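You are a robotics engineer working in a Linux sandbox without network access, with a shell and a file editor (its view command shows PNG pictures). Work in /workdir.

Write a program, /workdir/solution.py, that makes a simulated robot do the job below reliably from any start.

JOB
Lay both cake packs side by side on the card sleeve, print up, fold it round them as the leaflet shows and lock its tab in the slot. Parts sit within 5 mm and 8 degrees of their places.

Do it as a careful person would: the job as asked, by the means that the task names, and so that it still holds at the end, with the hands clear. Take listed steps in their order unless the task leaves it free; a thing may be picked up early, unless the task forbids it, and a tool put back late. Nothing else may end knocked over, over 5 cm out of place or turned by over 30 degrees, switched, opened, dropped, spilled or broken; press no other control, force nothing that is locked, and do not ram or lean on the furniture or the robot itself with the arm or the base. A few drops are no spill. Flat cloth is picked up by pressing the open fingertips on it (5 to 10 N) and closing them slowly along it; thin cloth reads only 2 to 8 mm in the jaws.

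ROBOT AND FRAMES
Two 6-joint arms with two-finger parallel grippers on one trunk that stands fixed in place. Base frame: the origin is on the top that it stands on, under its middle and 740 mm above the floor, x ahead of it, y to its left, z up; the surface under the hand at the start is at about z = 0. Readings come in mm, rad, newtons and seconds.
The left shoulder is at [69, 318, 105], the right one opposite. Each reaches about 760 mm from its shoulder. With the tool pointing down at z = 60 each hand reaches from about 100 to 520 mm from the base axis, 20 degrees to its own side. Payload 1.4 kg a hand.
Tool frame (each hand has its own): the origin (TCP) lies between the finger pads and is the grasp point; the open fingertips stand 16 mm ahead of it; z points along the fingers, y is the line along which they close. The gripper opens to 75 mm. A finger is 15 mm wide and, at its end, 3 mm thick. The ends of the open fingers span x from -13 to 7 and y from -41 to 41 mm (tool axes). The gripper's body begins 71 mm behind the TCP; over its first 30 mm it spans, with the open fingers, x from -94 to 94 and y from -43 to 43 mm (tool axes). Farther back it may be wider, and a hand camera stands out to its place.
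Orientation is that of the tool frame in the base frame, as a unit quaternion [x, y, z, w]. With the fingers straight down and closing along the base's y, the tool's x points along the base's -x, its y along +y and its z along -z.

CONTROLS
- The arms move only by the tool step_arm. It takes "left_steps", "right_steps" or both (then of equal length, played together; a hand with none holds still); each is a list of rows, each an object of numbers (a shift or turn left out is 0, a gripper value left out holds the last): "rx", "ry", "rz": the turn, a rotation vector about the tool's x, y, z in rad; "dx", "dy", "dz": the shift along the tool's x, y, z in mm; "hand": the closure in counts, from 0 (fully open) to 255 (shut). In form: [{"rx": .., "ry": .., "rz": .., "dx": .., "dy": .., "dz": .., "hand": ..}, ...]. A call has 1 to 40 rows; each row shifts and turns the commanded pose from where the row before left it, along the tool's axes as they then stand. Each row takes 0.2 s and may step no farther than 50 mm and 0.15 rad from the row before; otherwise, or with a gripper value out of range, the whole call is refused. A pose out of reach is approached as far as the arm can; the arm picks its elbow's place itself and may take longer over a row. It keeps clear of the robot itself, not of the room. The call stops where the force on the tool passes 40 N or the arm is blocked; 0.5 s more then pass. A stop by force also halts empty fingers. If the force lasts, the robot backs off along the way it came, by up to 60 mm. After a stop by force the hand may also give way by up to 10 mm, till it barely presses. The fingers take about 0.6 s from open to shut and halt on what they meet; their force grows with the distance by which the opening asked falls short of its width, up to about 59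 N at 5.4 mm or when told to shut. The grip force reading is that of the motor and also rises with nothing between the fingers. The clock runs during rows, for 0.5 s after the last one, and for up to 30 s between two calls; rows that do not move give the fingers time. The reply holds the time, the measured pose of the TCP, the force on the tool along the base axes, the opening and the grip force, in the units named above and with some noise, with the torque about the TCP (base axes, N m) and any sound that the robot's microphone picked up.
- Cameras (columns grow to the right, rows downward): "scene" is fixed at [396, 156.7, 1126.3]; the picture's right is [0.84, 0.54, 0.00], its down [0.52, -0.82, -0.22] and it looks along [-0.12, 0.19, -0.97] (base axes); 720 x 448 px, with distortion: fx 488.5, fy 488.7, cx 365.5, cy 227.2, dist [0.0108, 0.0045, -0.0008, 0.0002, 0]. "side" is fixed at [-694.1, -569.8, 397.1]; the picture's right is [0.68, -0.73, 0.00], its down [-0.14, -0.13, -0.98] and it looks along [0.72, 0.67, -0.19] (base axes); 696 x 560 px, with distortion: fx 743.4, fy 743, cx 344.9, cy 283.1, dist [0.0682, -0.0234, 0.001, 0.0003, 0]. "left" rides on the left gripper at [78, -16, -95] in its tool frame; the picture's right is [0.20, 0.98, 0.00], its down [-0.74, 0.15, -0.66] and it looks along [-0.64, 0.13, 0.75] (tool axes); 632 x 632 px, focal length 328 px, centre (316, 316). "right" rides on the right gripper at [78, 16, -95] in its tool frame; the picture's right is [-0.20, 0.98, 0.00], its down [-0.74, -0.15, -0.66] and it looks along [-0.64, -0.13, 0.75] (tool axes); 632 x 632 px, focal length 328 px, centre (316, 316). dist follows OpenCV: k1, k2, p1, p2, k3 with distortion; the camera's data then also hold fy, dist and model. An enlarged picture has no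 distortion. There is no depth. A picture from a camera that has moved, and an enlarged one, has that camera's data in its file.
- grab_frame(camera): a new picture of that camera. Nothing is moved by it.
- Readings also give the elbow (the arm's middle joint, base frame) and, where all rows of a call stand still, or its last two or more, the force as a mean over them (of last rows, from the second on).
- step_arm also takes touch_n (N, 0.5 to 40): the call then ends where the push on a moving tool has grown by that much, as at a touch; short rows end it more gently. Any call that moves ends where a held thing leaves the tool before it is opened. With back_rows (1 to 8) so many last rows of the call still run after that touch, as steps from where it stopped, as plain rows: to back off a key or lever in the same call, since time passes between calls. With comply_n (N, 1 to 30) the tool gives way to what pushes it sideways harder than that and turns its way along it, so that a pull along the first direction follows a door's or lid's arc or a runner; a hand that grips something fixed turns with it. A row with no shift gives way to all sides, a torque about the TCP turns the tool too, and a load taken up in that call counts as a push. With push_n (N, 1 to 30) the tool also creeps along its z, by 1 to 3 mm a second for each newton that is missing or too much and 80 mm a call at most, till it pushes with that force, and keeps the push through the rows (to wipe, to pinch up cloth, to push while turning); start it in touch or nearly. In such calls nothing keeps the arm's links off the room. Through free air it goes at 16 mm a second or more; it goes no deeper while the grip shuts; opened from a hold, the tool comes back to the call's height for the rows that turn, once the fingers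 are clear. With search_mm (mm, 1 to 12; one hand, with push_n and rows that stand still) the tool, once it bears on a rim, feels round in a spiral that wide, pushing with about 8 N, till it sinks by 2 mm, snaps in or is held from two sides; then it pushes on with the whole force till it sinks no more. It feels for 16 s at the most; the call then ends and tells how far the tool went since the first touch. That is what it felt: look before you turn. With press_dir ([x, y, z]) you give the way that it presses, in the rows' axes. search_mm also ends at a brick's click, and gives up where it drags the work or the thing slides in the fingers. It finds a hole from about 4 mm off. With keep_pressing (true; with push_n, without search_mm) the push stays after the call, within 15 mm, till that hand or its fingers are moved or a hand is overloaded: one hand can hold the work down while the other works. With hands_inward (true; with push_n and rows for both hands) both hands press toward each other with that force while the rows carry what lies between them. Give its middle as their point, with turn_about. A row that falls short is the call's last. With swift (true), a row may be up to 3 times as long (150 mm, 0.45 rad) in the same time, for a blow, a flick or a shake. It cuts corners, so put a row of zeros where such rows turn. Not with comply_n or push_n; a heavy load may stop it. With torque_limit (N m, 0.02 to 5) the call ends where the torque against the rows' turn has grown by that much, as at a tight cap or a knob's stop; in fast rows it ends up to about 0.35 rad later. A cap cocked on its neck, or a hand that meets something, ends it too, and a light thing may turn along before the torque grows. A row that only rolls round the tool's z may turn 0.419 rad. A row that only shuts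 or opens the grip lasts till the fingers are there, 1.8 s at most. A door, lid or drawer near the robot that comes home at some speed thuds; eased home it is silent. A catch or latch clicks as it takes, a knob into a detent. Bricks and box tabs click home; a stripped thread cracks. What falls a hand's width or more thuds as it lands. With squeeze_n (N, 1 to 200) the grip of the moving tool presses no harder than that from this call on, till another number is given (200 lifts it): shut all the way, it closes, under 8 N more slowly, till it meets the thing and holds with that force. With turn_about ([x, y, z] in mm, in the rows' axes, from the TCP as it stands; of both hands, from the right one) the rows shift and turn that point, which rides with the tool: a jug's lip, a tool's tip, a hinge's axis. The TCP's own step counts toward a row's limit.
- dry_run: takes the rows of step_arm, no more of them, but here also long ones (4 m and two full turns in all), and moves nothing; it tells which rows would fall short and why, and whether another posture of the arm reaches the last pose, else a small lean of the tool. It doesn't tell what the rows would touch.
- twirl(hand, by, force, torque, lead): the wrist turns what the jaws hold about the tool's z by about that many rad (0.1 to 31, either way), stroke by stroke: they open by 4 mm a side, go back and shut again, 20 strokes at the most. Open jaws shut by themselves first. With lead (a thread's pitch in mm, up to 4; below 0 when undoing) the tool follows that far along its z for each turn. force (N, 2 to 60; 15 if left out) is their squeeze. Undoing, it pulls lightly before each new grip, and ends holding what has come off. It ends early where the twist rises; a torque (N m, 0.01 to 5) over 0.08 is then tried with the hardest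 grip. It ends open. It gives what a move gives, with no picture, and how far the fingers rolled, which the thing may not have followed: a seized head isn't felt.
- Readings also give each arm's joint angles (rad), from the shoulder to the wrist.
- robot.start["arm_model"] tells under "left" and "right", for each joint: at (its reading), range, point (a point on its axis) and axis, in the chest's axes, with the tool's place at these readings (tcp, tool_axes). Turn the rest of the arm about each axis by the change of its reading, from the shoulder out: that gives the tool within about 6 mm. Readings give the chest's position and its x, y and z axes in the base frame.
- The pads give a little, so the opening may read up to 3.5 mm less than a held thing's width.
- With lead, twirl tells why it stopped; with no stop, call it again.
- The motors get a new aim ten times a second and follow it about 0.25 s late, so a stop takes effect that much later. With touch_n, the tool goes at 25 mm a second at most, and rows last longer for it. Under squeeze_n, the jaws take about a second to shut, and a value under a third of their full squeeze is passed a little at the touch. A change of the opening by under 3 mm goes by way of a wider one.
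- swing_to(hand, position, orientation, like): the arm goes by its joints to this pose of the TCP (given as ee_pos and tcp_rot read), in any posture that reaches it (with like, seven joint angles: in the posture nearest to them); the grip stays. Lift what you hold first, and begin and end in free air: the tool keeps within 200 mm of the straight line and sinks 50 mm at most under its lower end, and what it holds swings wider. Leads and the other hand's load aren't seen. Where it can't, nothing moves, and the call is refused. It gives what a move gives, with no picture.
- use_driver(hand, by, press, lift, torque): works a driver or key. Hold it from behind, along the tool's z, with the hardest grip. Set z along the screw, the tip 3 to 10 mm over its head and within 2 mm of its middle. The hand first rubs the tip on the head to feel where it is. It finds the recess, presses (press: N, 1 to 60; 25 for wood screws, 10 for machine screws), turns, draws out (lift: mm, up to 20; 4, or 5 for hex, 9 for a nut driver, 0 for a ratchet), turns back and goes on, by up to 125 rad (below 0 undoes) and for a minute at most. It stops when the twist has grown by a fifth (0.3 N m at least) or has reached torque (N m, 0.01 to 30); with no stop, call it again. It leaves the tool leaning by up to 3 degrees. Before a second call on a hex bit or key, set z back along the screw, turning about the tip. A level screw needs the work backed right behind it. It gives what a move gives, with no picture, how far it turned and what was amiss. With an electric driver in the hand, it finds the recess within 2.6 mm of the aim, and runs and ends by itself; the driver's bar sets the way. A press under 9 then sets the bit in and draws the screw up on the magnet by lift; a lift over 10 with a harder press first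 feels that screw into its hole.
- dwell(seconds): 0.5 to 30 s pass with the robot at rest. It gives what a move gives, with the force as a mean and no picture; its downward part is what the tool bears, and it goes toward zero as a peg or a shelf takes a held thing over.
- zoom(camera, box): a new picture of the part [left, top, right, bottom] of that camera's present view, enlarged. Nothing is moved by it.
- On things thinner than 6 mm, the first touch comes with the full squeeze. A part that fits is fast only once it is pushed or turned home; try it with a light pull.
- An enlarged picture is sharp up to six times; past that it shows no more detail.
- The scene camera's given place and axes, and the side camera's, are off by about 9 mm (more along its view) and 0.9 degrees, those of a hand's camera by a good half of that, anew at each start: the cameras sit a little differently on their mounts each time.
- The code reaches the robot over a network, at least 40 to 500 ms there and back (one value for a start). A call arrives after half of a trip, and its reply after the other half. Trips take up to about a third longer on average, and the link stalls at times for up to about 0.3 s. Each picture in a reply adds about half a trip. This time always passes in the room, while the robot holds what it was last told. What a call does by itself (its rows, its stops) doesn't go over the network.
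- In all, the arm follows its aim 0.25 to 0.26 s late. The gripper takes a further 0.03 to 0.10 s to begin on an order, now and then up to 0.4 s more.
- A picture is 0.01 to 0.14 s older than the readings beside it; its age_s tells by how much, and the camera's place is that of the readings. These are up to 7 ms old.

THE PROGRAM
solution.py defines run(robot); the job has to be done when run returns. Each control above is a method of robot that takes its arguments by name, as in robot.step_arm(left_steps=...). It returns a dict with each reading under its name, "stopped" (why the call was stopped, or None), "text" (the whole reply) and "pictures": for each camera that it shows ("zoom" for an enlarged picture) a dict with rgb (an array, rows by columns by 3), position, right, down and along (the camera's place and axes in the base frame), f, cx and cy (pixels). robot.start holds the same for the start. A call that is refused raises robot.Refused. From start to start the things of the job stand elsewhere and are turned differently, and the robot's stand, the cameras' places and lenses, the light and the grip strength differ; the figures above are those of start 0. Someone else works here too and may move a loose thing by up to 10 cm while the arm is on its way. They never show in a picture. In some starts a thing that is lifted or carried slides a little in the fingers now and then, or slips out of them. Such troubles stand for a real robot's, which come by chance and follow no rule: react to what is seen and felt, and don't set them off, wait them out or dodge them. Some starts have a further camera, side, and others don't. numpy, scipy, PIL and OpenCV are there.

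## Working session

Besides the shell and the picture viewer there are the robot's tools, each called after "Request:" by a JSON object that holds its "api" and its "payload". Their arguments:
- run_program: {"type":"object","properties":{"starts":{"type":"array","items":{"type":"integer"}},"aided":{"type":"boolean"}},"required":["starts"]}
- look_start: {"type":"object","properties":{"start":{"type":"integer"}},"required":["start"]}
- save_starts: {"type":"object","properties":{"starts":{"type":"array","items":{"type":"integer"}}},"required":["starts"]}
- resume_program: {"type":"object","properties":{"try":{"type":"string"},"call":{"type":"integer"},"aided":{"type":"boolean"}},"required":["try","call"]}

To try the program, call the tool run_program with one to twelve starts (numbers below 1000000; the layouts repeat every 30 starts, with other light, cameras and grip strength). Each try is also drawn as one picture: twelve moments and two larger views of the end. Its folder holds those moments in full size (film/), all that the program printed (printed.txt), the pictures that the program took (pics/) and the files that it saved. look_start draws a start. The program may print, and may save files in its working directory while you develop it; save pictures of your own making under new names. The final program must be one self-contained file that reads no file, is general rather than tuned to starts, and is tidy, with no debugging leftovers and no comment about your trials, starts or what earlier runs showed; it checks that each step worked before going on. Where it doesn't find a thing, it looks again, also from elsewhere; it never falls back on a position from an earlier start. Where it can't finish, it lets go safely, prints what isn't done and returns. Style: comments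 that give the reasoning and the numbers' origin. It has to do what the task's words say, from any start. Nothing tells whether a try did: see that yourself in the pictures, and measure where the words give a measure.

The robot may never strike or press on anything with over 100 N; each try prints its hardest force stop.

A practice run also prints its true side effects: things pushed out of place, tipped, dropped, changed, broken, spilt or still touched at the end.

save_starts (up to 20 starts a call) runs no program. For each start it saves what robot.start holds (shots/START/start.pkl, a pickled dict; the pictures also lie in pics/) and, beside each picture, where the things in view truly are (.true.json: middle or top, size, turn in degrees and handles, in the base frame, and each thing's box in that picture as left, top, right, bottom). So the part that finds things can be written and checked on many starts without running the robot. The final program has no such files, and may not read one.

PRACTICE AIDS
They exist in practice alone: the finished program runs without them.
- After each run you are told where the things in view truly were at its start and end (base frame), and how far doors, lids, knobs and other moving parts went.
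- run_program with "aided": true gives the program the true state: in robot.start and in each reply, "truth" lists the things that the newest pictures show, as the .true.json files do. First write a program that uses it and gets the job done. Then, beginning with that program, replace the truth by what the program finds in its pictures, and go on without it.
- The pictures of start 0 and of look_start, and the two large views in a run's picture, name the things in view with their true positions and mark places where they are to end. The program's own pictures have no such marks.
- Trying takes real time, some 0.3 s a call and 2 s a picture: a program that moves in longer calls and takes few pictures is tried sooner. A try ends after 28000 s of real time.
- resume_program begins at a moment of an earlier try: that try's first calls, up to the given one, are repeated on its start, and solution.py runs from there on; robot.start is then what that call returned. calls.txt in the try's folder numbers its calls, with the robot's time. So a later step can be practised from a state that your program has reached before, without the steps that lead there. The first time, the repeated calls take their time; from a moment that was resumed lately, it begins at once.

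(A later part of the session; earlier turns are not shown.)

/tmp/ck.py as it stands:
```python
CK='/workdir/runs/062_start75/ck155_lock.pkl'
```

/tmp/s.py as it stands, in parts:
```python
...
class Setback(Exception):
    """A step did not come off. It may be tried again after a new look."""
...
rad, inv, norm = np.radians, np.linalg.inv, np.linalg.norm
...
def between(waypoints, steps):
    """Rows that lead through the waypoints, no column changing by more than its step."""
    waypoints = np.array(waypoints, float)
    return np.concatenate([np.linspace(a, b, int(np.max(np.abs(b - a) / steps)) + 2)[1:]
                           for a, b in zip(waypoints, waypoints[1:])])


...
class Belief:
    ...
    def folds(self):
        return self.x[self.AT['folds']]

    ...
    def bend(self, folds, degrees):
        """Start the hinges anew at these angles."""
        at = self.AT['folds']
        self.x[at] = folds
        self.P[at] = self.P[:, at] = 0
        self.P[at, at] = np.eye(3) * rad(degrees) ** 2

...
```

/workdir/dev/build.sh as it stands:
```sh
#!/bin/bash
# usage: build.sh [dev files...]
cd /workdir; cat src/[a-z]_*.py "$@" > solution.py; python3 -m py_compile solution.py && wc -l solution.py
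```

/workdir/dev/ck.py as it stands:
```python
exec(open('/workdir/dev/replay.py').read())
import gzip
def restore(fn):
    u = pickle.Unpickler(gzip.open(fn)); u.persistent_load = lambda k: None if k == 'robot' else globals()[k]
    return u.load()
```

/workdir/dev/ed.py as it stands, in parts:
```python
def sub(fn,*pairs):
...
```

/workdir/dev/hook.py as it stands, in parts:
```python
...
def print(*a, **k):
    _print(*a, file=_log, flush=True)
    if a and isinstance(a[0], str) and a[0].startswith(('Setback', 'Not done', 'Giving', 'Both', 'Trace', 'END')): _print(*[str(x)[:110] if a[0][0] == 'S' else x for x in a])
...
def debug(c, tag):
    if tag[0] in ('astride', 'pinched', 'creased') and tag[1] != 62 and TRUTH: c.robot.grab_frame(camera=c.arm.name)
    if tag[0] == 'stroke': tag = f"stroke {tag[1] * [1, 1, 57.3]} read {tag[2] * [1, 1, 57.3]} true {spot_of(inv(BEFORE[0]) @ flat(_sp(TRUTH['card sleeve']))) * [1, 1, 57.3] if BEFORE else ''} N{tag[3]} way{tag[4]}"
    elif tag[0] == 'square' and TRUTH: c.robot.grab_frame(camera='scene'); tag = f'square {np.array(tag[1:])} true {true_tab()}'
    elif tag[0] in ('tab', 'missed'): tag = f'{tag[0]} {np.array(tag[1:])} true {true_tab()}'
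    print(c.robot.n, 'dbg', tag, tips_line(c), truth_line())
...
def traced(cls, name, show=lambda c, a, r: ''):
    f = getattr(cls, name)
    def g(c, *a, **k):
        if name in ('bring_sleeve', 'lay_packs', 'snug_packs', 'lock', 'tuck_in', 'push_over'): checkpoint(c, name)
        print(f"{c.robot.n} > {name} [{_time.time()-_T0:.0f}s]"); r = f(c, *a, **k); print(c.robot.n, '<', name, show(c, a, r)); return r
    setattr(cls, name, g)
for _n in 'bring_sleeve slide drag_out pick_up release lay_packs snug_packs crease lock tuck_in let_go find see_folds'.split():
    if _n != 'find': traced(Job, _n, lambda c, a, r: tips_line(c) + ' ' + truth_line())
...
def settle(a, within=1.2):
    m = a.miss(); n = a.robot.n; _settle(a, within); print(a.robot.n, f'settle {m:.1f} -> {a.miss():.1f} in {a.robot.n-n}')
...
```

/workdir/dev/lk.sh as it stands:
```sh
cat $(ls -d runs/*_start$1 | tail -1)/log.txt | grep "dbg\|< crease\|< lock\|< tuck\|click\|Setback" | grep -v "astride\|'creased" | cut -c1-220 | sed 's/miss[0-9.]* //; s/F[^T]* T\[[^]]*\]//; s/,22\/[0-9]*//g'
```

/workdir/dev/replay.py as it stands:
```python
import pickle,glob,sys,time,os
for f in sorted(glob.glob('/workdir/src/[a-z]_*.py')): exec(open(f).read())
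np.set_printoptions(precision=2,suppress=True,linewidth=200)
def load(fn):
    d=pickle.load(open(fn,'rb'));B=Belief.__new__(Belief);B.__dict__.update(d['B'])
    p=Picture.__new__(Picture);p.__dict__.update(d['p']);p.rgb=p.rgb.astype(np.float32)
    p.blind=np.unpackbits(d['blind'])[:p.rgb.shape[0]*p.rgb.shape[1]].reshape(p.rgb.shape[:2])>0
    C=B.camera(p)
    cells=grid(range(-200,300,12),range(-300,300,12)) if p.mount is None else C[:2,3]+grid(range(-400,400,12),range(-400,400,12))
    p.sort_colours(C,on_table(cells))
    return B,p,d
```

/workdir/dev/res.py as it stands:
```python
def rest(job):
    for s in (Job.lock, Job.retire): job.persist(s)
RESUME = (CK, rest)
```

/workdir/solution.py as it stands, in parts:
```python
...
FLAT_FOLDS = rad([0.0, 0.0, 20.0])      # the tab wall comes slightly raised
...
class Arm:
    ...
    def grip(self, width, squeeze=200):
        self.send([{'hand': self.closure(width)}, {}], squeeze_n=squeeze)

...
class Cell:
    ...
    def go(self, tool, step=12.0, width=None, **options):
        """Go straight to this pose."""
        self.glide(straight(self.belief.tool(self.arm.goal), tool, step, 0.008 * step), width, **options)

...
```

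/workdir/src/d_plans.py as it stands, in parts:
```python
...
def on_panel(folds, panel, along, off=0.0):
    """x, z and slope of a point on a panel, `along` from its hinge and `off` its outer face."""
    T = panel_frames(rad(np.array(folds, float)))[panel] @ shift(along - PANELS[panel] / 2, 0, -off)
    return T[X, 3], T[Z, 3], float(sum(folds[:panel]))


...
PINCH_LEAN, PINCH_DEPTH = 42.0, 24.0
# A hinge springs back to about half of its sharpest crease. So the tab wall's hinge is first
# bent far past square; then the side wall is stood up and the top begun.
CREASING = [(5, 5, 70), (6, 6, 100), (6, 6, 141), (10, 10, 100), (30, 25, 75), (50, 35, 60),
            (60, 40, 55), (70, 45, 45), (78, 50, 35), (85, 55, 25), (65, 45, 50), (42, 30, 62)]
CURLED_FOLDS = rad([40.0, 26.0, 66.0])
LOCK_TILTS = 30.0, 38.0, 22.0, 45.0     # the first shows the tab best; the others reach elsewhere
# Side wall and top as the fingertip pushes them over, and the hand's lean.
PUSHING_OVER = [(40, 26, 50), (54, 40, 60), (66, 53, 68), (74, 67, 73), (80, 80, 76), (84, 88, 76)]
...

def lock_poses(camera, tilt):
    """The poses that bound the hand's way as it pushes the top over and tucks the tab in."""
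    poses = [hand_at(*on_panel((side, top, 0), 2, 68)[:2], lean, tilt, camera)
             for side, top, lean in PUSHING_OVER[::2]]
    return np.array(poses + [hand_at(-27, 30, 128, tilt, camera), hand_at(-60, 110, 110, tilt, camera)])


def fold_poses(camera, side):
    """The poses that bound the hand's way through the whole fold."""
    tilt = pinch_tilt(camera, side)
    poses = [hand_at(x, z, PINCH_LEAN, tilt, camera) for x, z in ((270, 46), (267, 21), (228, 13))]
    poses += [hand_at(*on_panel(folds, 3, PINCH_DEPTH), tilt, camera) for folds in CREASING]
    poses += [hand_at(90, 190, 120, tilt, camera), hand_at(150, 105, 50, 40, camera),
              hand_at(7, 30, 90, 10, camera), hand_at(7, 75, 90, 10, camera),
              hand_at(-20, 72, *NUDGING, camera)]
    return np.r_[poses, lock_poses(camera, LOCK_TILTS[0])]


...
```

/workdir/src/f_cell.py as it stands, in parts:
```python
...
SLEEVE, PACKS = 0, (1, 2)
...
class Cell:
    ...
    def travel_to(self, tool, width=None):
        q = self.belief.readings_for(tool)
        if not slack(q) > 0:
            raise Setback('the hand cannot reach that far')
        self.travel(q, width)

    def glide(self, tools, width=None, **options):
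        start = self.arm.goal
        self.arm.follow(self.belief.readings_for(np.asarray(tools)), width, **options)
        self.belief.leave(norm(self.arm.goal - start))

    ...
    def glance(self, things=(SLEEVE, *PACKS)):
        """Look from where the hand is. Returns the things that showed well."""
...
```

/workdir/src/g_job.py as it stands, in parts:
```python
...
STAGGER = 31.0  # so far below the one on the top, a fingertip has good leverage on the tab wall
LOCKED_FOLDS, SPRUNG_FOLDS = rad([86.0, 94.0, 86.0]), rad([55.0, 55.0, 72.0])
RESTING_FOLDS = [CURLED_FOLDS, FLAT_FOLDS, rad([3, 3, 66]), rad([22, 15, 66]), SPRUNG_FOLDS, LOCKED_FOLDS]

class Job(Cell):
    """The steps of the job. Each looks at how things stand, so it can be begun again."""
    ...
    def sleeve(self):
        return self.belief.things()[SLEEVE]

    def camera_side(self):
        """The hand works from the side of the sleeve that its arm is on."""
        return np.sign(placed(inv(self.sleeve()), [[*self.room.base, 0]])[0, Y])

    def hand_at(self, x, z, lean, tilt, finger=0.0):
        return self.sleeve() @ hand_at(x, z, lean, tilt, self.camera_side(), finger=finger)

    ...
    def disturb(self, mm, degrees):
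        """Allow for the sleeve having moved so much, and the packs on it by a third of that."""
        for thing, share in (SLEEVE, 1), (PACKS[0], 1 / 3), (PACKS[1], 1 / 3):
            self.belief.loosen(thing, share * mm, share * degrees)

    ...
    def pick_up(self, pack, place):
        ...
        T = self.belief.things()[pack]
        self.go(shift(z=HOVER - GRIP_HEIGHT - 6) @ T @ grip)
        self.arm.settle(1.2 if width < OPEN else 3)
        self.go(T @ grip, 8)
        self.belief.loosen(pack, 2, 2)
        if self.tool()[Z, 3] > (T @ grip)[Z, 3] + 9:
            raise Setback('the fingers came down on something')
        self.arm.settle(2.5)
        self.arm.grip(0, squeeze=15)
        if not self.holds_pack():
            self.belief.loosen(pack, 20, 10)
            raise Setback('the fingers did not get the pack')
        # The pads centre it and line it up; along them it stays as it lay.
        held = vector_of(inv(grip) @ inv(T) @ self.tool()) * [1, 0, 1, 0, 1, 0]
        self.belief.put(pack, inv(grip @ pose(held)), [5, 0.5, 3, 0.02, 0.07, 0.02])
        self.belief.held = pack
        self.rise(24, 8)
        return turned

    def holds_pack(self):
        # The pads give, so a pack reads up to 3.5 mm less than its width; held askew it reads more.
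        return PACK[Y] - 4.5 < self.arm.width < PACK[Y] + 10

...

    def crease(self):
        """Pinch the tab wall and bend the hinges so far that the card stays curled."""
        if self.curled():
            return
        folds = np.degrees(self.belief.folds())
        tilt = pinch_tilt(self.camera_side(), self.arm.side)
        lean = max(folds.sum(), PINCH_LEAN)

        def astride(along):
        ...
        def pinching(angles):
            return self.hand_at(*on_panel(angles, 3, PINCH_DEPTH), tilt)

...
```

```bash
cd /workdir && for s in 88 93 91; do echo == $s; bash dev/lk.sh $s | sed -n '/< crease/,$p'; done; ls runs/066_start93
```

```text
== 88
195 < crease B[22.6 51.4 85. ] A[ 58.6  -2.9 122.1] w75.0  f[44, 19, 67] P(-18.0,1.7) P(33.9,2.1)
199 dbg square [0] true [-72.   19.9] B[-3.3 -0.8 56.3] A[-3.3 -0.8 56.3] w0.0  f[96, 77, 67] P(-19.4,1.5) P(30.3,2.5)
202 dbg square [1] true [-71.5  17.9] B[-64.5  -1.5  74. ] A[-0.6 -1.2 57.4] w66.0  f[96, 78, 67] P(-19.4,1.5) P(30.3,2.5)
208 dbg tab [-52.5  13.5 -46.2] true [-52.4  12.9] B[-54.4   0.7  25.5] A[-6.1  0.1 55.8] w57.0  f[91, 83, 88] P(-19.4,1.5) P(30.3,2.5)
210 dbg tab [-46.5   4.6 -46.2] true [-48.1   6.5] B[-49.5  -0.1  20.7] A[-7.6 -0.4 50.3] w51.3  f[88, 89, 89] P(-18.7,2.3) P(31.1,1.8)
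212 dbg missed [-45.1] true [-48.2   2. ] B[-51.   -0.3  17.6] A[-7.4 -0.5 48.7] w53.6  f[88, 91, 86] P(-18.7,2.3) P(31.1,1.8)
214 dbg tab [-49.2   6.  -45.1] true [-48.8   5.2] B[-51.4   0.7  20.6] A[-8.   0.5 51.7] w53.4  f[88, 90, 87] P(-18.7,2.3) P(31.7,2.6)
216 dbg tab [-47.2   7.2 -45.1] true [-47.2   6.8] B[-49.   -0.   21.5] A[-9.  -0.3 52.3] w50.4  f[88, 89, 90] P(-18.7,2.3) P(31.7,2.6)
218 dbg tab [-47.5   6.5 -45.1] true [-47.3   6.1] B[-48.7   0.8  20.6] A[-11.8   0.4  50.3] w47.4  f[88, 90, 89] P(-18.7,2.3) P(31.7,2.6)
220 dbg tab [-46.3   5.5 -45.1] true [-45.2   3.2] B[-51.2   1.8  18.4] A[-13.4   1.1  51.2] w50.1  f[88, 91, 91] P(-15.1,2.0) P(34.5,2.9)
222 dbg tab [-46.9   4.9 -45.1] true [-46.2   4.3] B[-49.    0.3  19.9] A[-14.7   0.   50.6] w46.0  f[85, 93, 88] P(-15.1,2.0) P(34.5,2.9)
224 dbg tab [-45.5   5.3 -45.1] true [-45.1   4.8] B[-48.6   0.9  21.3] A[-17.4   0.8  50.9] w43.0  f[83, 95, 87] P(-15.1,2.0) P(34.5,2.9)
    225 heard: click
225 < tuck_in B[-49.3   0.6  15.8] A[-16.4   0.3  46.6] w45.1  f[84, 96, 83] P(-15.1,2.0) P(34.5,2.9)
229 < lock B[-109.2   20.9  108.9] A[-36.    8.  119.1] w75.0  f[84, 96, 83] P(-15.1,2.0) P(34.5,2.9)
== 93
194 < crease B[36.9 48.9 77.7] A[ 69.6  -5.  118.4] w75.0  f[27, 35, 67] P(-18.4,0.2) P(35.5,-0.9)
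198 dbg square [0] true [-59.9  19.8] B[-1.7 -1.3 56.8] A[-1.7 -1.3 56.8] w0.0  f[80, 93, 67] P(-18.4,0.2) P(35.1,-1.8)
201 dbg square [1] true [-60.8  23.4] B[-63.   -0.5  74.2] A[ 1.  -0.2 57.9] w66.0  f[72, 100, 57] P(-17.5,-0.2) P(35.1,-1.8)
207 dbg tab [-51.3  19.1 -46.2] true [-53.4  19.6] B[-53.1  -1.3  28.7] A[-4.9 -0.9 59.2] w57.0  f[77, 95, 74] P(-17.1,0.7) P(35.1,-1.8)
209 dbg tab [-50.3   7.2 -46.2] true [-49.9   6.5] B[-50.   -0.8  21.1] A[-6.6 -0.7 51.7] w53.1  f[81, 96, 79] P(-15.2,-0.1) P(35.1,-1.8)
    210 heard: click
211 dbg tab [-47.2   2.  -46.2] true [-47.1   1.4] B[-50.   -0.6  16.6] A[-5.6 -0.6 50.9] w56.1  f[83, 97, 82] P(-16.2,0.3) P(34.1,-1.5)
211 < tuck_in B[-50.   -0.6  16.6] A[-5.6 -0.6 50.9] w56.1  f[83, 97, 82] P(-16.2,0.3) P(34.1,-1.5)
215 < lock B[-100.2   36.1   64.9] A[-36.8   1.2  84.6] w75.0  f[83, 97, 82] P(-16.2,0.3) P(34.1,-1.5)
== 91
173 < crease B[29.9 46.3 83.4] A[ 63.7  -9.  120.6] w74.7  f[37, 26, 68] P(-18.4,1.1) P(33.9,0.6)
177 dbg square [0] true [-70.6  22.6] B[-2.  -0.8 56.6] A[-2.  -0.8 56.6] w0.0  f[94, 77, 68] P(-18.4,1.1) P(31.1,0.5)
180 dbg square [1] true [-70.9  24.6] B[-63.9  -0.7  74.7] A[ 0.4 -0.6 58.7] w66.2  f[94, 76, 68] P(-18.4,1.1) P(31.1,0.5)
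186 dbg tab [-52.   19.4 -46.2] true [-52.1  18.9] B[-55.3   1.4  28.1] A[-6.9  0.9 59. ] w57.4  f[89, 81, 90] P(-19.1,0.4) P(31.1,0.5)
188 dbg tab [-49.8   9.2 -46.2] true [-49.6   8.8] B[-52.8  -0.3  22.7] A[-8.8 -0.4 53.2] w53.6  f[89, 87, 89] P(-18.4,1.1) P(31.1,0.5)
190 dbg tab [-46.5   2.9 -46.2] true [-46.2   2.6] B[-50.7   0.8  19. ] A[-10.4   0.6  49.7] w50.7  f[89, 90, 90] P(-18.4,1.1) P(31.1,0.5)
    191 heard: click
191 < tuck_in B[-50.9   1.3  16.3] A[-10.3   0.9  47.3] w51.1  f[89, 91, 90] P(-18.4,1.1) P(31.1,0.5)
195 < lock B[-100.8   50.8   81.9] A[-40.3  11.5 101.1] w74.7  f[89, 91, 90] P(-18.4,1.1) P(31.1,0.5)
calls.txt
ck012_bring_sleeve.pkl
ck092_lay_packs.pkl
ck147_snug_packs.pkl
ck167_lock.pkl
ck206_tuck_in.pkl
film
film.png
lag.pkl
log.txt
ov002.jpg
ov004.jpg
ov007.jpg
ov010.jpg
ov012.jpg
ov014.jpg
ov022.jpg
ov033.jpg
ov035.jpg
ov041.jpg
ov051.jpg
ov053.jpg
ov061.jpg
ov063.jpg
ov071.jpg
ov073.jpg
ov081.jpg
ov083.jpg
ov092.jpg
ov094.jpg
ov101.jpg
ov110.jpg
ov112.jpg
ov118.jpg
ov128.jpg
ov131.jpg
ov139.jpg
ov147.jpg
ov149.jpg
ov160.jpg
ov167.jpg
ov170.jpg
ov194.jpg
ov200.jpg
ov207.jpg
ov209.jpg
ov211.jpg
ov215.jpg
pics
printed.txt
see002.pkl
see004.pkl
see007.pkl
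see010.pkl
see012.pkl
see014.pkl
see022.pkl
see033.pkl
see035.pkl
see041.pkl
see051.pkl
see053.pkl
see061.pkl
see063.pkl
see071.pkl
see073.pkl
see081.pkl
see083.pkl
see092.pkl
see094.pkl
see101.pkl
see110.pkl
see112.pkl
see118.pkl
see128.pkl
see131.pkl
see139.pkl
see147.pkl
see149.pkl
see160.pkl
see167.pkl
see170.pkl
see194.pkl
see200.pkl
see207.pkl
see209.pkl
see211.pkl
see215.pkl
solution.py
```

```bash
cd /workdir && cat src/f_cell.py
```

```text
# ---------------------------------------------------------------------- looking and moving

SLEEVE, PACKS = 0, (1, 2)
NAMES = 'the sleeve', 'a pack', 'a pack'


class Cell:
    """The robot with what it knows: how it looks at things and gets from place to place."""

    def __init__(self, robot):
        self.robot = robot
        scene = self.scene_picture(robot.start['pictures']['scene'])
        self.leaflet, share = find_leaflet(scene, scene.given)
        if share < 0.3:
            raise Setback('the leaflet is not to be seen')
        # The arm on whose side most of the green and yellow lies does the job.
        cells = on_table(grid(np.arange(-400, 700, 6), np.arange(-800, 800, 6)))
        coloured = scene.mask.any(0) & ~leaflet_blot(scene, scene.given, self.leaflet)
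        cells = cells[scene.at(coloured, scene.pixels(scene.given, cells))]
        if not len(cells):
            raise Setback('nothing lies on the table')
        self.standing = np.median(cells[:, :2], 0)
        side = 1 if self.standing[Y] > 0 else -1
        self.idle = joints_for(pose_read(robot.start, ARM_NAMES[-side]), -side)
        azimuth = np.arctan2(*(self.standing - arm_base(side))[::-1])
        self.belief = Belief(side, np.array([-side * azimuth, 0.5, 1.7, 0.8, np.pi / 2, 0]))
        self.arm = Arm(robot, side, self.belief.weight_torques)
        self.lens = Picture(robot.start['pictures'][self.arm.name])
        self.mount = inv(pose_read(robot.start, self.arm.name)) @ self.lens.given
        self.scenes, self.lost, self.margin = [scene], {SLEEVE, *PACKS}, 40
        self.guesses = []       # the hinge angles that the card may have, till it is seen again
        self.measure_room()

    @staticmethod
    def scene_picture(data):
        picture = Picture(data)
        picture.mount, picture.joints = None, None
        return picture.sort_colours(picture.given, on_table(grid(range(-200, 300, 12), range(-300, 300, 12))))

    def measure_room(self):
        """Find leaflet and table anew, with the scene camera's pose as it is now known."""
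        camera = self.belief.camera(self.scenes[0])
        self.leaflet = max((find_leaflet(picture, camera, self.leaflet) for picture in self.scenes[:3]),
                           key=lambda found: found[1])[0]
        # Packs and sleeve can fence off a part of the table, so it is sought beyond the packs too.
        beside = [placed(self.belief.things()[pack], on_table(grid([-65, 65], [-58, 58])))[:, :2]
                  for pack in set(PACKS) - self.lost]
        table = Table(self.scenes[:3], camera, self.leaflet, np.vstack([self.standing, *beside]))
        self.room = Room(self.belief, self.leaflet, table, self.idle)

    # ---- moving

    def tool(self):
        return self.belief.tool(self.arm.q)

    def boxes(self, things):
        boxes = zip(self.belief.boxes(self.arm.q), BOX_HALF, BOX_THING)
        return [(T, half) for T, half, thing in boxes if thing in things]

    def obstacles(self):
        maybe = [box for folds in self.guesses
                 for box in zip(self.belief.things()[SLEEVE] @ panel_frames(folds)[2:], BOX_HALF[2:])]
        # A lost pack may stand anywhere on the table.
        table = shift(z=PACK[Z] * bool(self.lost & set(PACKS))) @ TABLE_BOX[0], TABLE_BOX[1]
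        return [table] + maybe + self.boxes({SLEEVE, *PACKS} - self.lost - {self.belief.held})

    def load(self):
        return self.belief.things()[self.belief.held] if self.belief.held else None

    def travel(self, q, width=None):
        """Go round all obstacles to this posture, and take up this opening on the way."""
        arm = self.arm
        path = self.room.route(arm.goal, q, self.margin, arm.width if width is None else width,
                               self.obstacles(), self.load())
        self.belief.leave(norm(q - arm.goal))
        arm.trim = np.zeros(6)
        arm.follow(path, width)
        if arm.miss() > 3.5:
            arm.restate()
        arm.learn()
        if arm.miss() > 25:
            raise Setback('the hand did not get there')

    def travel_to(self, tool, width=None):
        q = self.belief.readings_for(tool)
        if not slack(q) > 0:
            raise Setback('the hand cannot reach that far')
        self.travel(q, width)

    def glide(self, tools, width=None, **options):
        start = self.arm.goal
        self.arm.follow(self.belief.readings_for(np.asarray(tools)), width, **options)
        self.belief.leave(norm(self.arm.goal - start))

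    def go(self, tool, step=12.0, width=None, **options):
        """Go straight to this pose."""
        self.glide(straight(self.belief.tool(self.arm.goal), tool, step, 0.008 * step), width, **options)

    def rise(self, mm, step=12.0, width=None):
        self.go(shift(z=mm) @ self.belief.tool(self.arm.goal), step, width)

    def press(self, tool, newtons):
        """Bear down on what lies at about this pose. Returns the pose at which the hand rests."""
        self.go(shift(z=5) @ tool)
        self.arm.settle(1.5)
        self.glide(shift(z=[2, 0, 0, 0]) @ tool, force=np.outer([0, 0, 0.5, 1], DOWN * newtons))
        # Asking for the pose that it has come to relaxes the wrist, so both fingers bear alike.
        self.glide([self.tool()], force=DOWN * newtons)
        return self.tool()

    # ---- looking

    def hand_picture(self):
        reply = self.robot.grab_frame(camera=self.arm.name)
        self.arm.clicked |= 'click' in reply['text']
        picture = Picture(reply['pictures'][self.arm.name])
        picture.mount = self.mount
        picture.joints = joints_for(picture.given @ inv(self.mount), self.arm.side)
        camera = self.belief.camera(picture)
        cells = camera[:2, 3] + grid(range(-400, 400, 12), range(-400, 400, 12))
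        picture.sort_colours(camera, on_table(cells[self.room.table.inside(cells).min(-1) > 20]))
        mount = self.mount @ pose(self.belief.x[Belief.AT['mount']])
        picture.blind = (leaflet_blot(picture, camera, self.leaflet)
                         | gripper_blot(picture, mount, self.arm.width))
        return picture

    def glance(self, things=(SLEEVE, *PACKS)):
        """Look from where the hand is. Returns the things that showed well."""
        picture = self.hand_picture()
        if self.arm.width > OPEN - 1:
            self.belief.see_fingertips(picture)
        things = [thing for thing in things if thing not in self.lost]
        if self.guesses:
            self.belief.choose_folds(picture, things, self.guesses)
        shown, self.doubted = self.belief.see(picture, things)
        if SLEEVE in shown:
            self.guesses = []
        return shown

    def viewpoint(self, points, unlike=()):
        """A nearby posture from which the hand's camera sees these points, other than `unlike`."""
        room, lens, middle = self.room, self.lens, points.mean(0)
        lens.light = lens.rgb[..., 0]
        hidden = gripper_blot(lens, self.mount, OPEN)
        boxes = self.obstacles()

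        def score(q):
            camera = room.frames(q)[-1] @ self.mount
            uv = lens.pixels(camera, points)
            ray = camera[:, :3, 3] - middle
            distance = norm(ray, axis=-1)
            sight = middle + ray[:, None] * np.array([[0.25], [0.5], [0.75]])
            merit = (16 * (lens.shows(uv, 25) & ~lens.at(hidden, uv)).mean(-1)
                     + 2 * (ray * -camera[:, :3, Z]).sum(-1) / distance
                     + 5 * np.minimum(ray[:, Z] / distance, 0.75) - distance / 120
                     - 5 * (leaflet_distance(sight, self.leaflet).min(-1) < 30)
                     - 0.7 * norm(q - self.arm.goal, axis=-1)
                     - np.maximum(max(self.margin + 5, 28) - room.clearance(q, OPEN, boxes), 0) / 3)
            for before in unlike:
                merit += 2.5 * np.minimum(norm((q - before)[:, 3:], axis=-1), 1.2)
            return merit
        return search(score, self.arm.goal, 0.5, 60, 80)[0]

    def outline(self, things):
        return np.concatenate([placed(T, CORNERS * half) for T, half in self.boxes(things)])

    def look(self, things):
        """Measure these things with the hand's camera; those that don't show are searched for."""
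        tried, wanted = [], set(things)
        for _ in range(5):
            self.find()
            self.travel(self.viewpoint(self.outline(wanted), tried), OPEN)
            tried.append(self.arm.goal)
            wanted -= self.glance()
            if not wanted:
                return
            if len(tried) > 1:
                self.lost |= wanted & self.doubted
        raise Setback(f'{NAMES[min(wanted)]} cannot be made out')

    def step_aside(self, points):
        """Lift the arm out of the scene camera's view of these points."""
        scene, boxes = self.scenes[0], self.obstacles()
        spots = scene.pixels(scene.given, points)

        def score(q):
            P = self.room.balls(q, OPEN)[0]
            apart = norm(scene.pixels(scene.given, P[:, :15, None]) - spots, axis=-1).min(1)
            return (np.minimum(apart, 70).mean(-1) / 8 - 0.5 * norm(q - self.arm.goal, axis=-1)
                    - np.maximum(130 - P[..., Z].min(-1), 0) / 10
                    - np.maximum(self.margin + 25 - self.room.clearance(q, OPEN, boxes), 0) / 2)
        self.travel(search(score, self.arm.goal, 0.6, 30, 64)[0], OPEN)

    def pick_out(self, picture, camera):
        """Search a picture for the lost things. Returns hints at those still lost."""
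        ignored = softened(leaflet_blot(picture, camera, self.leaflet)) > 0.05
        hints = []
        for thing in sorted(self.lost):
            if thing == SLEEVE and self.guesses:
                continue
            if thing == SLEEVE:
                middle, share = find_oblong(picture, camera, GREEN, [np.ptp(SLEEVE_ENDS), CARD_WIDTH, CARD], ignored)
                ends = spot_of(flat(middle) @ turn(Z, np.array([0, np.pi])) @ shift(-SLEEVE_MIDDLE))
                slots = [slot_showing(picture, camera, end) for end in ends]
                spot, found = ends[np.argmax(slots)], share > 0.6 and abs(slots[0] - slots[1]) > 0.05
            else:
                for other in set(PACKS) - self.lost:
                    ignored = ignored | (softened(picture.blot(camera, self.outline([other]))) > 0.1)
                spot, share = find_oblong(picture, camera, YELLOW, PACK, ignored)
                found = share > 0.55
            if found:
                self.lost.remove(thing)
                self.belief.put(thing, flat(spot), [25, 25, 0, 0, 0, 0.12])
                self.belief.see(picture, [thing])
            elif share > 0.1:
                hints.append(spot)
        if self.lost == {SLEEVE} and self.guesses:
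            # A creased sleeve is no plain oblong, but it lies under the packs.
            first, second = self.belief.spots()[1:]
            under = flat(np.r_[(first + second)[:2] / 2, first[2]]) @ turn(Z, rad([-90, 90]))
            ways = under @ shift(-PACK_PLACES.mean())
            tails = picture.pixels(camera, placed(ways, grid([75, 100, 125], [-20, 20], [20, 70])))
            self.belief.put(SLEEVE, ways[picture.at(picture.mask[GREEN], tails).mean(-1).argmax()],
                            [6, 6, 0, 0, 0, 0.06])
            self.lost.clear()
        return hints

    def find(self):
        """Find the lost things: with the scene camera and the arm aside, or with the hand's."""
        hiding, tried, hints = [], [], []
        unseen = on_table(self.room.base + grid(range(-540, 600, 60), range(-540, 600, 60)))
        unseen = unseen[(self.room.table.inside(unseen).min(-1) > 0)
                        & (leaflet_distance(unseen, self.leaflet) > 30)]
        for attempt in range(10):
            if not self.lost:
                return
            if attempt in (0, 2, 6) or not len(unseen):
                hiding.append(self.room.balls(self.arm.q, OPEN)[0][:15])
                self.step_aside(np.concatenate(hiding + [on_table(np.tile(self.standing, (15, 1)))]))
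                picture = self.scene_picture(self.robot.grab_frame(camera='scene')['pictures']['scene'])
                picture.joints = self.arm.q
                picture.blind = leaflet_blot(picture, self.belief.camera(picture), self.leaflet)
                self.scenes.append(picture)
                if len(self.scenes) == 2:
                    self.measure_room()
            else:
                # Glare can wash a pack out altogether, so the table is also searched without a hint.
                spot = unseen[norm(unseen[:, :2] - self.standing, axis=-1).argmin()]
                spot = hints[0] if hints and attempt % 2 else spot
                round_it = placed(flat(spot), on_table(grid([-150, 50, 250], [-80, 80])))
                self.travel(self.viewpoint(round_it, tried), OPEN)
                tried.append(self.arm.goal)
                picture = self.hand_picture()
                uv = picture.pixels(self.belief.camera(picture), unseen)
                shown = picture.shows(uv, 60) & ~picture.at(picture.blind, uv)
                unseen = unseen[~shown & (norm(unseen[:, :2] - spot[:2], axis=-1) > 90)]
            hints = self.pick_out(picture, self.belief.camera(picture)) or hints
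        if self.lost:
            raise Setback(f'{NAMES[min(self.lost)]} is not to be found')

    def survey(self):
        """Find everything, and calibrate the arm on views with the wrist in different postures."""
        self.find()
        tried = []
        for things in ((SLEEVE, *PACKS), (SLEEVE,), PACKS, (SLEEVE,)):
            self.travel(self.viewpoint(self.outline(things), tried), OPEN)
            tried.append(self.arm.goal)
            self.glance()
        self.belief.pin_world()
        self.measure_room()
        self.margin = 14
```

```bash
cd /workdir && sed -n 1,40p src/b_things.py && ls runs/066_start{88,89,90,91,93,97}/ck*_lock.pkl && grep -n "> crease\|< crease" runs/066_start{88,89,90,91,93,97}/log.txt | cut -c1-60
```

```text
# ---------------------------------------------------------------------------- the things

# The sleeve's frame lies under the middle of its base panel, with x toward the hinges.
# Its panels are base, side wall, top and tab wall; all sizes are measured on the parts.
PANELS = np.array([121.0, 43.6, 106.9, 41.0])
CARD_WIDTH, CARD = 80.0, 2.0
FLAT_FOLDS = rad([0.0, 0.0, 20.0])      # the tab wall comes slightly raised
SLEEVE_ENDS = (-60.5, 252.0)
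SLOT, TAB = -46.5, 3.0                  # the 4 mm slot's middle, and the tab's length
PACK = np.array([120.0, 50.0, 40.0])
PACK_PLACES = np.array([32.5, -17.5])   # touching, between the side wall and the slot

# Sleeve and packs as six boxes, and the thing (0 sleeve, 1 and 2 packs) that each belongs to.
BOX_HALF = np.array([[length, CARD_WIDTH, CARD] for length in PANELS] + [PACK, PACK]) / 2
BOX_THING = np.array([0, 0, 0, 0, 1, 2])
GREEN, YELLOW = 0, 1
BOX_COLOUR = np.minimum(BOX_THING, YELLOW)
CORNERS = grid([-1, 1], [-1, 1], [-1, 1])

# The leaflet is a 420 x 306 mm sheet that leans at 60 degrees; its stand reaches 193 mm back.
# Its frame lies at the middle of the lower edge, with y pointing to the back.
LEAFLET_FACE = turn(X, rad(60))
LEAFLET_CORNERS = np.array([[-210, 0, 0], [210, 0, 0], [210, 306, 0], [-210, 306, 0]])
# Spots of the print (across, up the sheet) that are green, yellow and blank.
LEAFLET_PRINT = (
    [(90, 42), (165, 42), (90, 90), (165, 90), (127, 67), (-25, 93), (-59, 51), (-66, 88),
     (12, 97), (-152, 194), (-180, 183), (-124, 206), (165, 213), (-179, 64), (73, 181)],
    [(110, 110), (155, 110), (110, 21), (155, 21), (1, 51), (-25, 44), (28, 60), (-75, 197),
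     (-17, 261)],
    [(58, 70), (195, 77), (-152, 140), (-52, 155), (141, 158), (-159, 233), (41, 246),
     (-152, 22), (41, 291), (141, 255), (35, 20), (-105, 110)])


def panel_frames(folds):
    """The middles of the four panels in the sleeve's frame, for three hinge angles."""
    T = shift(np.zeros(folds.shape[:-1]), 0, CARD / 2)
    frames = [T]
    for i in range(3):
runs/066_start88/ck167_lock.pkl
runs/066_start89/ck160_lock.pkl
runs/066_start90/ck104_lock.pkl
runs/066_start91/ck145_lock.pkl
runs/066_start93/ck167_lock.pkl
runs/066_start97/ck184_lock.pkl
runs/066_start88/log.txt:187:167 > crease [488s]
runs/066_start88/log.txt:201:195 < crease B[22.6 51.4 85. ] 
runs/066_start89/log.txt:186:160 > crease [454s]
runs/066_start89/log.txt:200:190 < crease B[30.4 51.  84.8] 
runs/066_start90/log.txt:118:104 > crease [339s]
runs/066_start90/log.txt:132:132 < crease B[41.7 52.3 78.2] 
runs/066_start91/log.txt:169:145 > crease [458s]
runs/066_start91/log.txt:183:173 < crease B[29.9 46.3 83.4] 
runs/066_start93/log.txt:183:167 > crease [500s]
runs/066_start93/log.txt:197:194 < crease B[36.9 48.9 77.7] 
runs/066_start97/log.txt:218:184 > crease [518s]
runs/066_start97/log.txt:232:212 < crease B[33.7 52.8 78.4] 
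```

```bash
cd /workdir && python3 - <<'E'
import re
s=open('dev/hook.py').read()
s=s.replace("crease lock tuck_in let_go","crease lock push_over tuck_in let_go")
open('dev/hook.py','w').write(s)
E
cat > /tmp/ov.py <<'E'

def push_over(self, tilt):
    side, top = np.degrees(self.belief.folds()[:2])
    stages = [(side, top, np.interp(side + top, [48, 66, 160], [38, 50, 76]))]
    stages += [stage for stage in PUSHING_OVER if stage[0] + stage[1] > side + top + 10]
    self.travel_to(self.hand_at(*on_panel((side, top, 0), 2, 68, 28)[:2], stages[0][2], tilt + 6), 0)
    self.disturb(2, 1)
    self.belief.bend(SPRUNG_FOLDS, 8)
    for a, b in zip([stages[0]] + stages, stages):
        self.glide([self.hand_at(*on_panel((side, top, 0), 2, 68, 3)[:2], lean, tilt) for side, top, lean in between([a, b], [2.5, 3, 3])])
        self.debug(('square', *b))
    self.arm.settle(2)
    self.debug(('square', 0))
    x, z, _ = on_panel((*PUSHING_OVER[-1][:2], 0), 2, 68, 3)
    widths = np.r_[0:72:6, 66]
    holding = [self.hand_at(x, z, PUSHING_OVER[-1][2], tilt, width / 2) for width in widths[1:]]
    self.glide(holding, widths[:-1])
    self.disturb(4, 2)
    self.belief.bend(rad([88, 84, 66]), 7)
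    if SLEEVE not in self.glance():
        self.belief.bend(SPRUNG_FOLDS, 8)
        raise Setback('the top cannot be made out')
    self.debug(('square', 1))
Job.push_over = push_over
traced(Job, 'push_over')
E
echo "CK='/workdir/runs/066_start93/ck167_lock.pkl'" > /tmp/ck.py; dev/build.sh dev/hook.py /tmp/ov.py /tmp/ck.py dev/res.py
```

```text
2288 solution.py
```

Request:
{"api": "resume_program", "payload": {"try": "066_start93", "call": 167, "aided": true}}

```text
start 93: the program ran to its end; ended at 458 s after 70 calls; force stops 0; side effects: none; picture: runs/067_start93/film.png
truly, at the start (base frame, mm): card sleeve middle [201.0, 216.0, 1.0], turned 155.0 degrees; cake pack middle [332.0, 318.0, 20.0], turned 144.0 degrees; cake pack middle [359.0, 499.0, 20.0], turned 102.0 degrees; twin pack leaflet middle [411.0, 16.0, 133.0], turned -137.0 degrees; card sleeve tab wall middle [-10.0, 312.0, 8.0], turned to 20.0 degrees (shut 90.0, open 0.0); card sleeve top panel middle [57.0, 282.0, 1.0], turned to -0.0 degrees (shut 90.0, open 0.0); card sleeve side wall middle [126.0, 251.0, 1.0], turned to -0.0 degrees (shut 90.0, open 0.0)
truly, at the end (base frame, mm): card sleeve middle [391.0, 406.0, 1.0], turned 113.0 degrees; cake pack middle [397.0, 391.0, 22.0], turned -157.0 degrees; cake pack middle [378.0, 438.0, 22.0], turned 23.0 degrees; card sleeve top panel middle [386.0, 417.0, 44.0], turned to 97.0 degrees (shut 90.0, open 0.0); card sleeve side wall middle [366.0, 464.0, 23.0], turned to 82.8 degrees (shut 90.0, open 0.0); card sleeve tab wall middle [408.0, 366.0, 23.0], turned to 82.9 degrees (shut 90.0, open 0.0); twin pack leaflet middle [411.0, 16.0, 133.0], turned -137.0 degrees
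truly, parts that move: card sleeve tab wall turns from 90 (shut) to 0 (open) degrees: 20 at the start, 19.8 to 141.1 on the way, 82.9 at the end; card sleeve top panel turns from 90 (shut) to 0 (open) degrees: -0 at the start, -0.1 to 97.1 on the way, 97 at the end; card sleeve side wall turns from 90 (shut) to 0 (open) degrees: -0 at the start, -0.1 to 90.2 on the way, 82.8 at the end
END 237 calls 550s T[391 406 113] f[83, 97, 83] P(-16.2,0.3,22/90) P(34.5,-0.5,22/90) | B[381 403 113] f[82 97 82] P(35.2,-1.4,22/90) P(-14.7,0.2,22/90)
```

```bash
cd /workdir && bash dev/lk.sh 93 | sed -n '/< crease/,$p'; ls runs/067_start93/ck*
```

```text
194 < crease B[32.7 49.1 77. ] A[ 65.   -4.9 117.7] w75.0  f[32, 31, 64] P(-18.9,1.5) P(34.5,-0.5)
197 dbg square [33.1 29.9 48. ] true [120.5 153.8] B[132.9   1.5  82.6] A[132.9   1.5  82.6] w0.0  f[32, 31, 64] P(-18.9,1.5) P(34.5,-0.5)
199 dbg square [54 40 60] true [ 43.8 159.1] B[ 86.8   0.5 103.5] A[ 86.8   0.5 103.5] w0.0  f[51, 41, 64] P(-18.9,1.5) P(34.5,-0.5)
201 dbg square [66 53 68] true [-13.1 135.6] B[ 50.3   0.8 102.2] A[ 50.3   0.8 102.2] w0.0  f[66, 51, 64] P(-18.9,1.5) P(34.5,-0.5)
203 dbg square [74 67 73] true [-51.3  96.2] B[22.2 -0.8 89.4] A[22.2 -0.8 89.4] w0.0  f[78, 61, 64] P(-18.9,1.5) P(34.5,-0.5)
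205 dbg square [80 80 76] true [-67.5  51.8] B[ 5.5 -0.5 70.4] A[ 5.5 -0.5 70.4] w0.0  f[85, 74, 64] P(-18.9,1.5) P(34.5,-0.5)
207 dbg square [84 88 76] true [-69.   20.7] B[-1.5 -0.6 56.1] A[-1.5 -0.6 56.1] w0.0  f[90, 83, 64] P(-18.9,1.5) P(34.5,-0.5)
208 dbg square [0] true [-69.   20.5] B[-1.5 -0.6 56.1] A[-1.5 -0.6 56.1] w0.0  f[90, 83, 64] P(-18.9,1.5) P(34.5,-0.5)
211 dbg square [1] true [-69.9  23.2] B[-62.4  -0.6  74.7] A[ 1.5 -0.4 58.4] w66.0  f[90, 82, 64] P(-18.9,1.5) P(34.5,-0.5)
217 dbg tab [-51.7  14.3 -46.2] true [-51.5  13.4] B[-52.2   0.6  25.9] A[-4.   0.6 56.3] w57.0  f[85, 89, 84] P(-18.0,1.1) P(34.5,-0.5)
219 dbg tab [-47.1   5.7 -46.2] true [-46.8   4.7] B[-48.3   0.7  21.6] A[-5.6  0.4 51.5] w52.2  f[85, 92, 87] P(-15.8,1.3) P(34.5,-0.5)
221 dbg tab [-46.8   5.1 -46.2] true [-46.5   4.2] B[-46.5   0.4  21.1] A[-4.8  0.3 51. ] w51.3  f[83, 95, 84] P(-15.8,1.3) P(34.5,-0.5)
223 dbg missed [-44.9] true [-47.7   1.9] B[-49.2   0.8  18.3] A[-6.6  0.7 48.9] w52.5  f[82, 97, 81] P(-16.2,0.3) P(34.1,-1.5)
225 dbg tab [-48.5   5.6 -44.9] true [-48.2   4.8] B[-48.6   2.1  20.7] A[-6.4  1.8 51.4] w52.2  f[82, 96, 82] P(-16.2,0.3) P(34.1,-1.5)
227 dbg tab [-47.1   5.4 -44.9] true [-46.5   4.7] B[-47.5   0.2  21.3] A[-8.6  0.2 51.4] w49.2  f[82, 96, 84] P(-16.2,0.3) P(34.1,-1.5)
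229 dbg tab [-46.8   6.3 -44.9] true [-46.3   5.6] B[-47.2   1.   21.8] A[-9.6  1.1 52.2] w48.3  f[82, 95, 85] P(-16.2,0.3) P(34.1,-1.5)
231 dbg tab [-45.5   6.1 -44.9] true [-45.1   5.5] B[-46.7   2.   21.4] A[-10.8   1.9  52.2] w47.4  f[82, 95, 87] P(-16.2,0.3) P(34.1,-1.5)
    232 heard: click
232 < tuck_in B[-47.1   0.8  17.7] A[-11.6   0.8  48.2] w46.8  f[83, 97, 83] P(-16.2,0.3) P(34.5,-0.5)
236 < lock B[-78.2  51.7  65.4] A[-29.5   5.8  98.7] w74.7  f[83, 97, 83] P(-16.2,0.3) P(34.5,-0.5)
runs/067_start93/ck167_lock.pkl
runs/067_start93/ck194_push_over.pkl
runs/067_start93/ck216_tuck_in.pkl
```

```bash
cd /workdir && grep -n "def between" -A8 src/a_geometry.py && cat dev/ed.py && grep -n "66\b" src/*.py && python3 - <<'E'
import sys; sys.path.insert(0,'dev')
from ed import sub
sub('src/d_plans.py',
('''# A hinge springs back to about half of its sharpest crease. So the tab wall's hinge is first
# bent far past square; then the side wall is stood up and the top begun.
CREASING = [(5, 5, 70), (6, 6, 100), (6, 6, 141), (10, 10, 100), (30, 25, 75), (50, 35, 60),
            (60, 40, 55), (70, 45, 45), (78, 50, 35), (85, 55, 25), (65, 45, 50), (42, 30, 62)]
CURLED_FOLDS = rad([40.0, 26.0, 66.0])
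''','''# A hinge springs back to about half of its sharpest crease. So the tab wall is first folded
# nearly flat; then the side wall is stood up and the top begun. These are the three hinges' angles.
TURNING_OVER = [(5, 5, 70), (5, 5, 100), (0, 0, 135)]
CREASING = [(3, 3, 80), (30, 25, 75), (50, 35, 60), (60, 40, 55), (70, 45, 45), (78, 50, 35),
            (85, 55, 25), (65, 45, 50), (42, 30, 72)]
# The hand can't lie as flat as that, so the outer finger alone finishes the first crease.
# These are the tab wall's angle, the hand's lean and its opening.
FLATTENING = [(135, 135, 2), (150, 100, 26), (163, 100, 26), (100, 95, 26)]
CREASED_TAB = 78.0
CURLED_FOLDS = rad([40.0, 26.0, CREASED_TAB])
'''),
('''    poses += [hand_at(*on_panel(folds, 3, PINCH_DEPTH), tilt, camera) for folds in CREASING]
''','''    poses += [hand_at(*on_panel(folds, 3, PINCH_DEPTH), tilt, camera) for folds in TURNING_OVER + CREASING]
    poses += [flattening(*FLATTENING[2], tilt, camera)]
'''),
('''def lock_poses(camera, tilt):''','''def flattening(tab, lean, width, tilt, camera):
    return hand_at(*on_panel((0, 0, tab), 3, PINCH_DEPTH)[:2], lean, tilt, camera, finger=width / 2)


def lock_poses(camera, tilt):'''))
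sub('src/g_job.py',
('''rad([55.0, 55.0, 72.0])
RESTING_FOLDS = [CURLED_FOLDS, FLAT_FOLDS, rad([3, 3, 66]), rad([22, 15, 66]), SPRUNG_FOLDS, LOCKED_FOLDS]''',
'''rad([55.0, 55.0, CREASED_TAB])
RESTING_FOLDS = [CURLED_FOLDS, FLAT_FOLDS, rad([3, 3, 72]), rad([22, 15, 75]), SPRUNG_FOLDS, LOCKED_FOLDS]'''),
('''        self.arm.grip(0, squeeze=15)
        # Card reads 1.1 to 1.4 mm in the jaws, and nothing reads 0.
        pinched = 0.5 < self.arm.width < 4
        self.debug(('pinched', 0))
        for goal in CREASING:
            if not 0.5 < self.arm.width < 4:
                break
            self.glide([pinching(row) for row in between([folds, goal], [2.5, 3, 6])])
            folds = np.array(goal, float)
        self.belief.bend(rad(folds), 8)
        self.debug(('creased', 0))
        self.arm.grip(30 if pinched else 20)
        self.go(self.hand_at(*on_panel(folds, 3, 75), tilt), 8)
''','''        folds, held = self.pinch_through([folds] + TURNING_OVER, tilt)
        if held:
            rows = between(FLATTENING, [5, 6, 4])
            self.glide([self.sleeve() @ flattening(*row, tilt, self.camera_side()) for row in rows[:10]],
                       rows[:10, 2], squeeze_n=200)
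            self.debug(('pinched', 1))
            self.glide([self.sleeve() @ flattening(*row, tilt, self.camera_side()) for row in rows[10:]],
                       rows[10:, 2], squeeze_n=200)
            self.go(pinching(CREASING[0]), 4)
            self.debug(('pinched', 2))
            folds, held = self.pinch_through(CREASING, tilt)
        self.belief.bend(rad(folds), 8)
        self.debug(('creased', 0))
        self.arm.grip(30 if held else 20)
        self.go(self.hand_at(*on_panel(folds, 3, 75), tilt), 8)
'''),
('''    def crease(self):''','''    def pinch_through(self, stages, tilt):
        """Pinch the tab wall and lead the hinges through these angles, as long as it is held."""
        self.arm.grip(0, squeeze=15)
        self.debug(('pinched', 0))
        for folds, goal in zip(stages, stages[1:]):
            # Card reads 1.1 to 1.4 mm in the jaws, and nothing reads 0.
            if not 0.5 < self.arm.width < 4:
                return np.array(folds, float), False
            self.glide([self.hand_at(*on_panel(row, 3, PINCH_DEPTH), tilt)
                        for row in between([folds, goal], [2.5, 3, 6])])
        self.debug(('pinched', 9))
        return np.array(stages[-1], float), True

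    def crease(self):'''),
('rad([88, 84, 66])','rad([88, 84, CREASED_TAB])'))
E
echo "CK='/workdir/runs/066_start93/ck167_lock.pkl'" > /tmp/ck.py; dev/build.sh dev/hook.py /tmp/ck.py dev/res.py; python3 -c "
import solution as s; print(s.between(s.FLATTENING,[5,6,4]))"
```

```text
96:def between(waypoints, steps):
97-    """Rows that lead through the waypoints, no column changing by more than its step."""
98-    waypoints = np.array(waypoints, float)
99-    return np.concatenate([np.linspace(a, b, int(np.max(np.abs(b - a) / steps)) + 2)[1:]
100-                           for a, b in zip(waypoints, waypoints[1:])])
101-
102-
103-def search(score, middle, spread, rounds=40, crowd=150):
104-    """The best point of a rugged score, by differential evolution."""
def sub(fn,*pairs):
    fn='/workdir/'+fn; s=open(fn).read()
    for a,b in pairs:
        if isinstance(a,tuple):
            i=s.index(a[0]); j=s.index(a[1],i) if a[1] else len(s); s=s[:i]+b+s[j:]
        else:
            assert s.count(a)==1,(fn,a,s.count(a)); s=s.replace(a,b)
    open(fn,'w').write(s)
src/a_geometry.py:127:WRIST_TO_TOOL = turn(Y, np.pi / 2) @ shift(44, 0, 166.3)
src/b_things.py:28:    [(90, 42), (165, 42), (90, 90), (165, 90), (127, 67), (-25, 93), (-59, 51), (-66, 88),
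src/b_things.py:50:    before = np.maximum(np.maximum(z * 0.5 - y * 0.866, y - 193), z - 265)
src/b_things.py:138:    finger = np.array([[x, y, z] for back, thick, z in ((-7, 4, 17), (-66, 26, -48))
src/d_plans.py:29:CURLED_FOLDS = rad([40.0, 26.0, 66.0])
src/d_plans.py:32:PUSHING_OVER = [(40, 26, 50), (54, 40, 60), (66, 53, 68), (74, 67, 73), (80, 80, 76), (84, 88, 76)]
src/g_job.py:13:RESTING_FOLDS = [CURLED_FOLDS, FLAT_FOLDS, rad([3, 3, 66]), rad([22, 15, 66]), SPRUNG_FOLDS, LOCKED_FOLDS]
src/g_job.py:371:                narrower = np.clip(width - np.clip((aim - x) / 1.4, -4, 4), 42, 66)
src/g_job.py:380:        stages = [(side, top, np.interp(side + top, [48, 66, 160], [38, 50, 76]))]
src/g_job.py:392:        widths = np.r_[0:72:6, 66]
src/g_job.py:396:        self.belief.bend(rad([88, 84, 66]), 7)
src/g_job.py:413:        for outer in (-68, 66), (-68, 48), (-66, 36), (-58, 28), (-51, top[1] - STAGGER):
2288 solution.py
[[137.1 130.    5.4]
 [139.3 125.    8.9]
 [141.4 120.   12.3]
 [143.6 115.   15.7]
 [145.7 110.   19.1]
 [147.9 105.   22.6]
 [150.  100.   26. ]
 [154.3 100.   26. ]
 [158.7 100.   26. ]
 [163.  100.   26. ]
 [158.2  99.6  26. ]
 [153.3  99.2  26. ]
 [148.5  98.8  26. ]
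 [143.6  98.5  26. ]
 [138.8  98.1  26. ]
 [133.9  97.7  26. ]
 [129.1  97.3  26. ]
 [124.2  96.9  26. ]
 [119.4  96.5  26. ]
 [114.5  96.2  26. ]
 [109.7  95.8  26. ]
 [104.8  95.4  26. ]
 [100.   95.   26. ]]
```

Request:
{"api": "resume_program", "payload": {"try": "066_start93", "call": 167, "aided": true}}

```text
start 93: the program ran to its end; ended at 456 s after 58 calls; force stops 0; side effects: none; picture: runs/068_start93/film.png
truly, at the start (base frame, mm): card sleeve middle [201.0, 216.0, 1.0], turned 155.0 degrees; cake pack middle [332.0, 318.0, 20.0], turned 144.0 degrees; cake pack middle [359.0, 499.0, 20.0], turned 102.0 degrees; twin pack leaflet middle [411.0, 16.0, 133.0], turned -137.0 degrees; card sleeve tab wall middle [-10.0, 312.0, 8.0], turned to 20.0 degrees (shut 90.0, open 0.0); card sleeve top panel middle [57.0, 282.0, 1.0], turned to -0.0 degrees (shut 90.0, open 0.0); card sleeve side wall middle [126.0, 251.0, 1.0], turned to -0.0 degrees (shut 90.0, open 0.0)
truly, at the end (base frame, mm): card sleeve middle [392.0, 399.0, 1.0], turned 113.0 degrees; cake pack middle [397.0, 385.0, 22.0], turned -157.0 degrees; cake pack middle [379.0, 432.0, 22.0], turned 23.0 degrees; card sleeve top panel middle [387.0, 411.0, 44.0], turned to 97.0 degrees (shut 90.0, open 0.0); card sleeve side wall middle [367.0, 458.0, 23.0], turned to 82.7 degrees (shut 90.0, open 0.0); card sleeve tab wall middle [409.0, 359.0, 23.0], turned to 83.1 degrees (shut 90.0, open 0.0); twin pack leaflet middle [411.0, 16.0, 133.0], turned -137.0 degrees
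truly, parts that move: card sleeve tab wall turns from 90 (shut) to 0 (open) degrees: 20 at the start, 19.8 to 157.4 on the way, 83.1 at the end; card sleeve top panel turns from 90 (shut) to 0 (open) degrees: -0 at the start, -1 to 102.2 on the way, 97 at the end; card sleeve side wall turns from 90 (shut) to 0 (open) degrees: -0 at the start, -0 to 82.7 on the way, 82.7 at the end
END 225 calls 167s T[392 399 113] f[83, 97, 83] P(-14.8,0.9,22/90) P(35.5,-0.9,22/90) | B[381 399 113] f[82 97 83] P(35.0,-1.2,22/90) P(-14.8,0.4,22/90)
```

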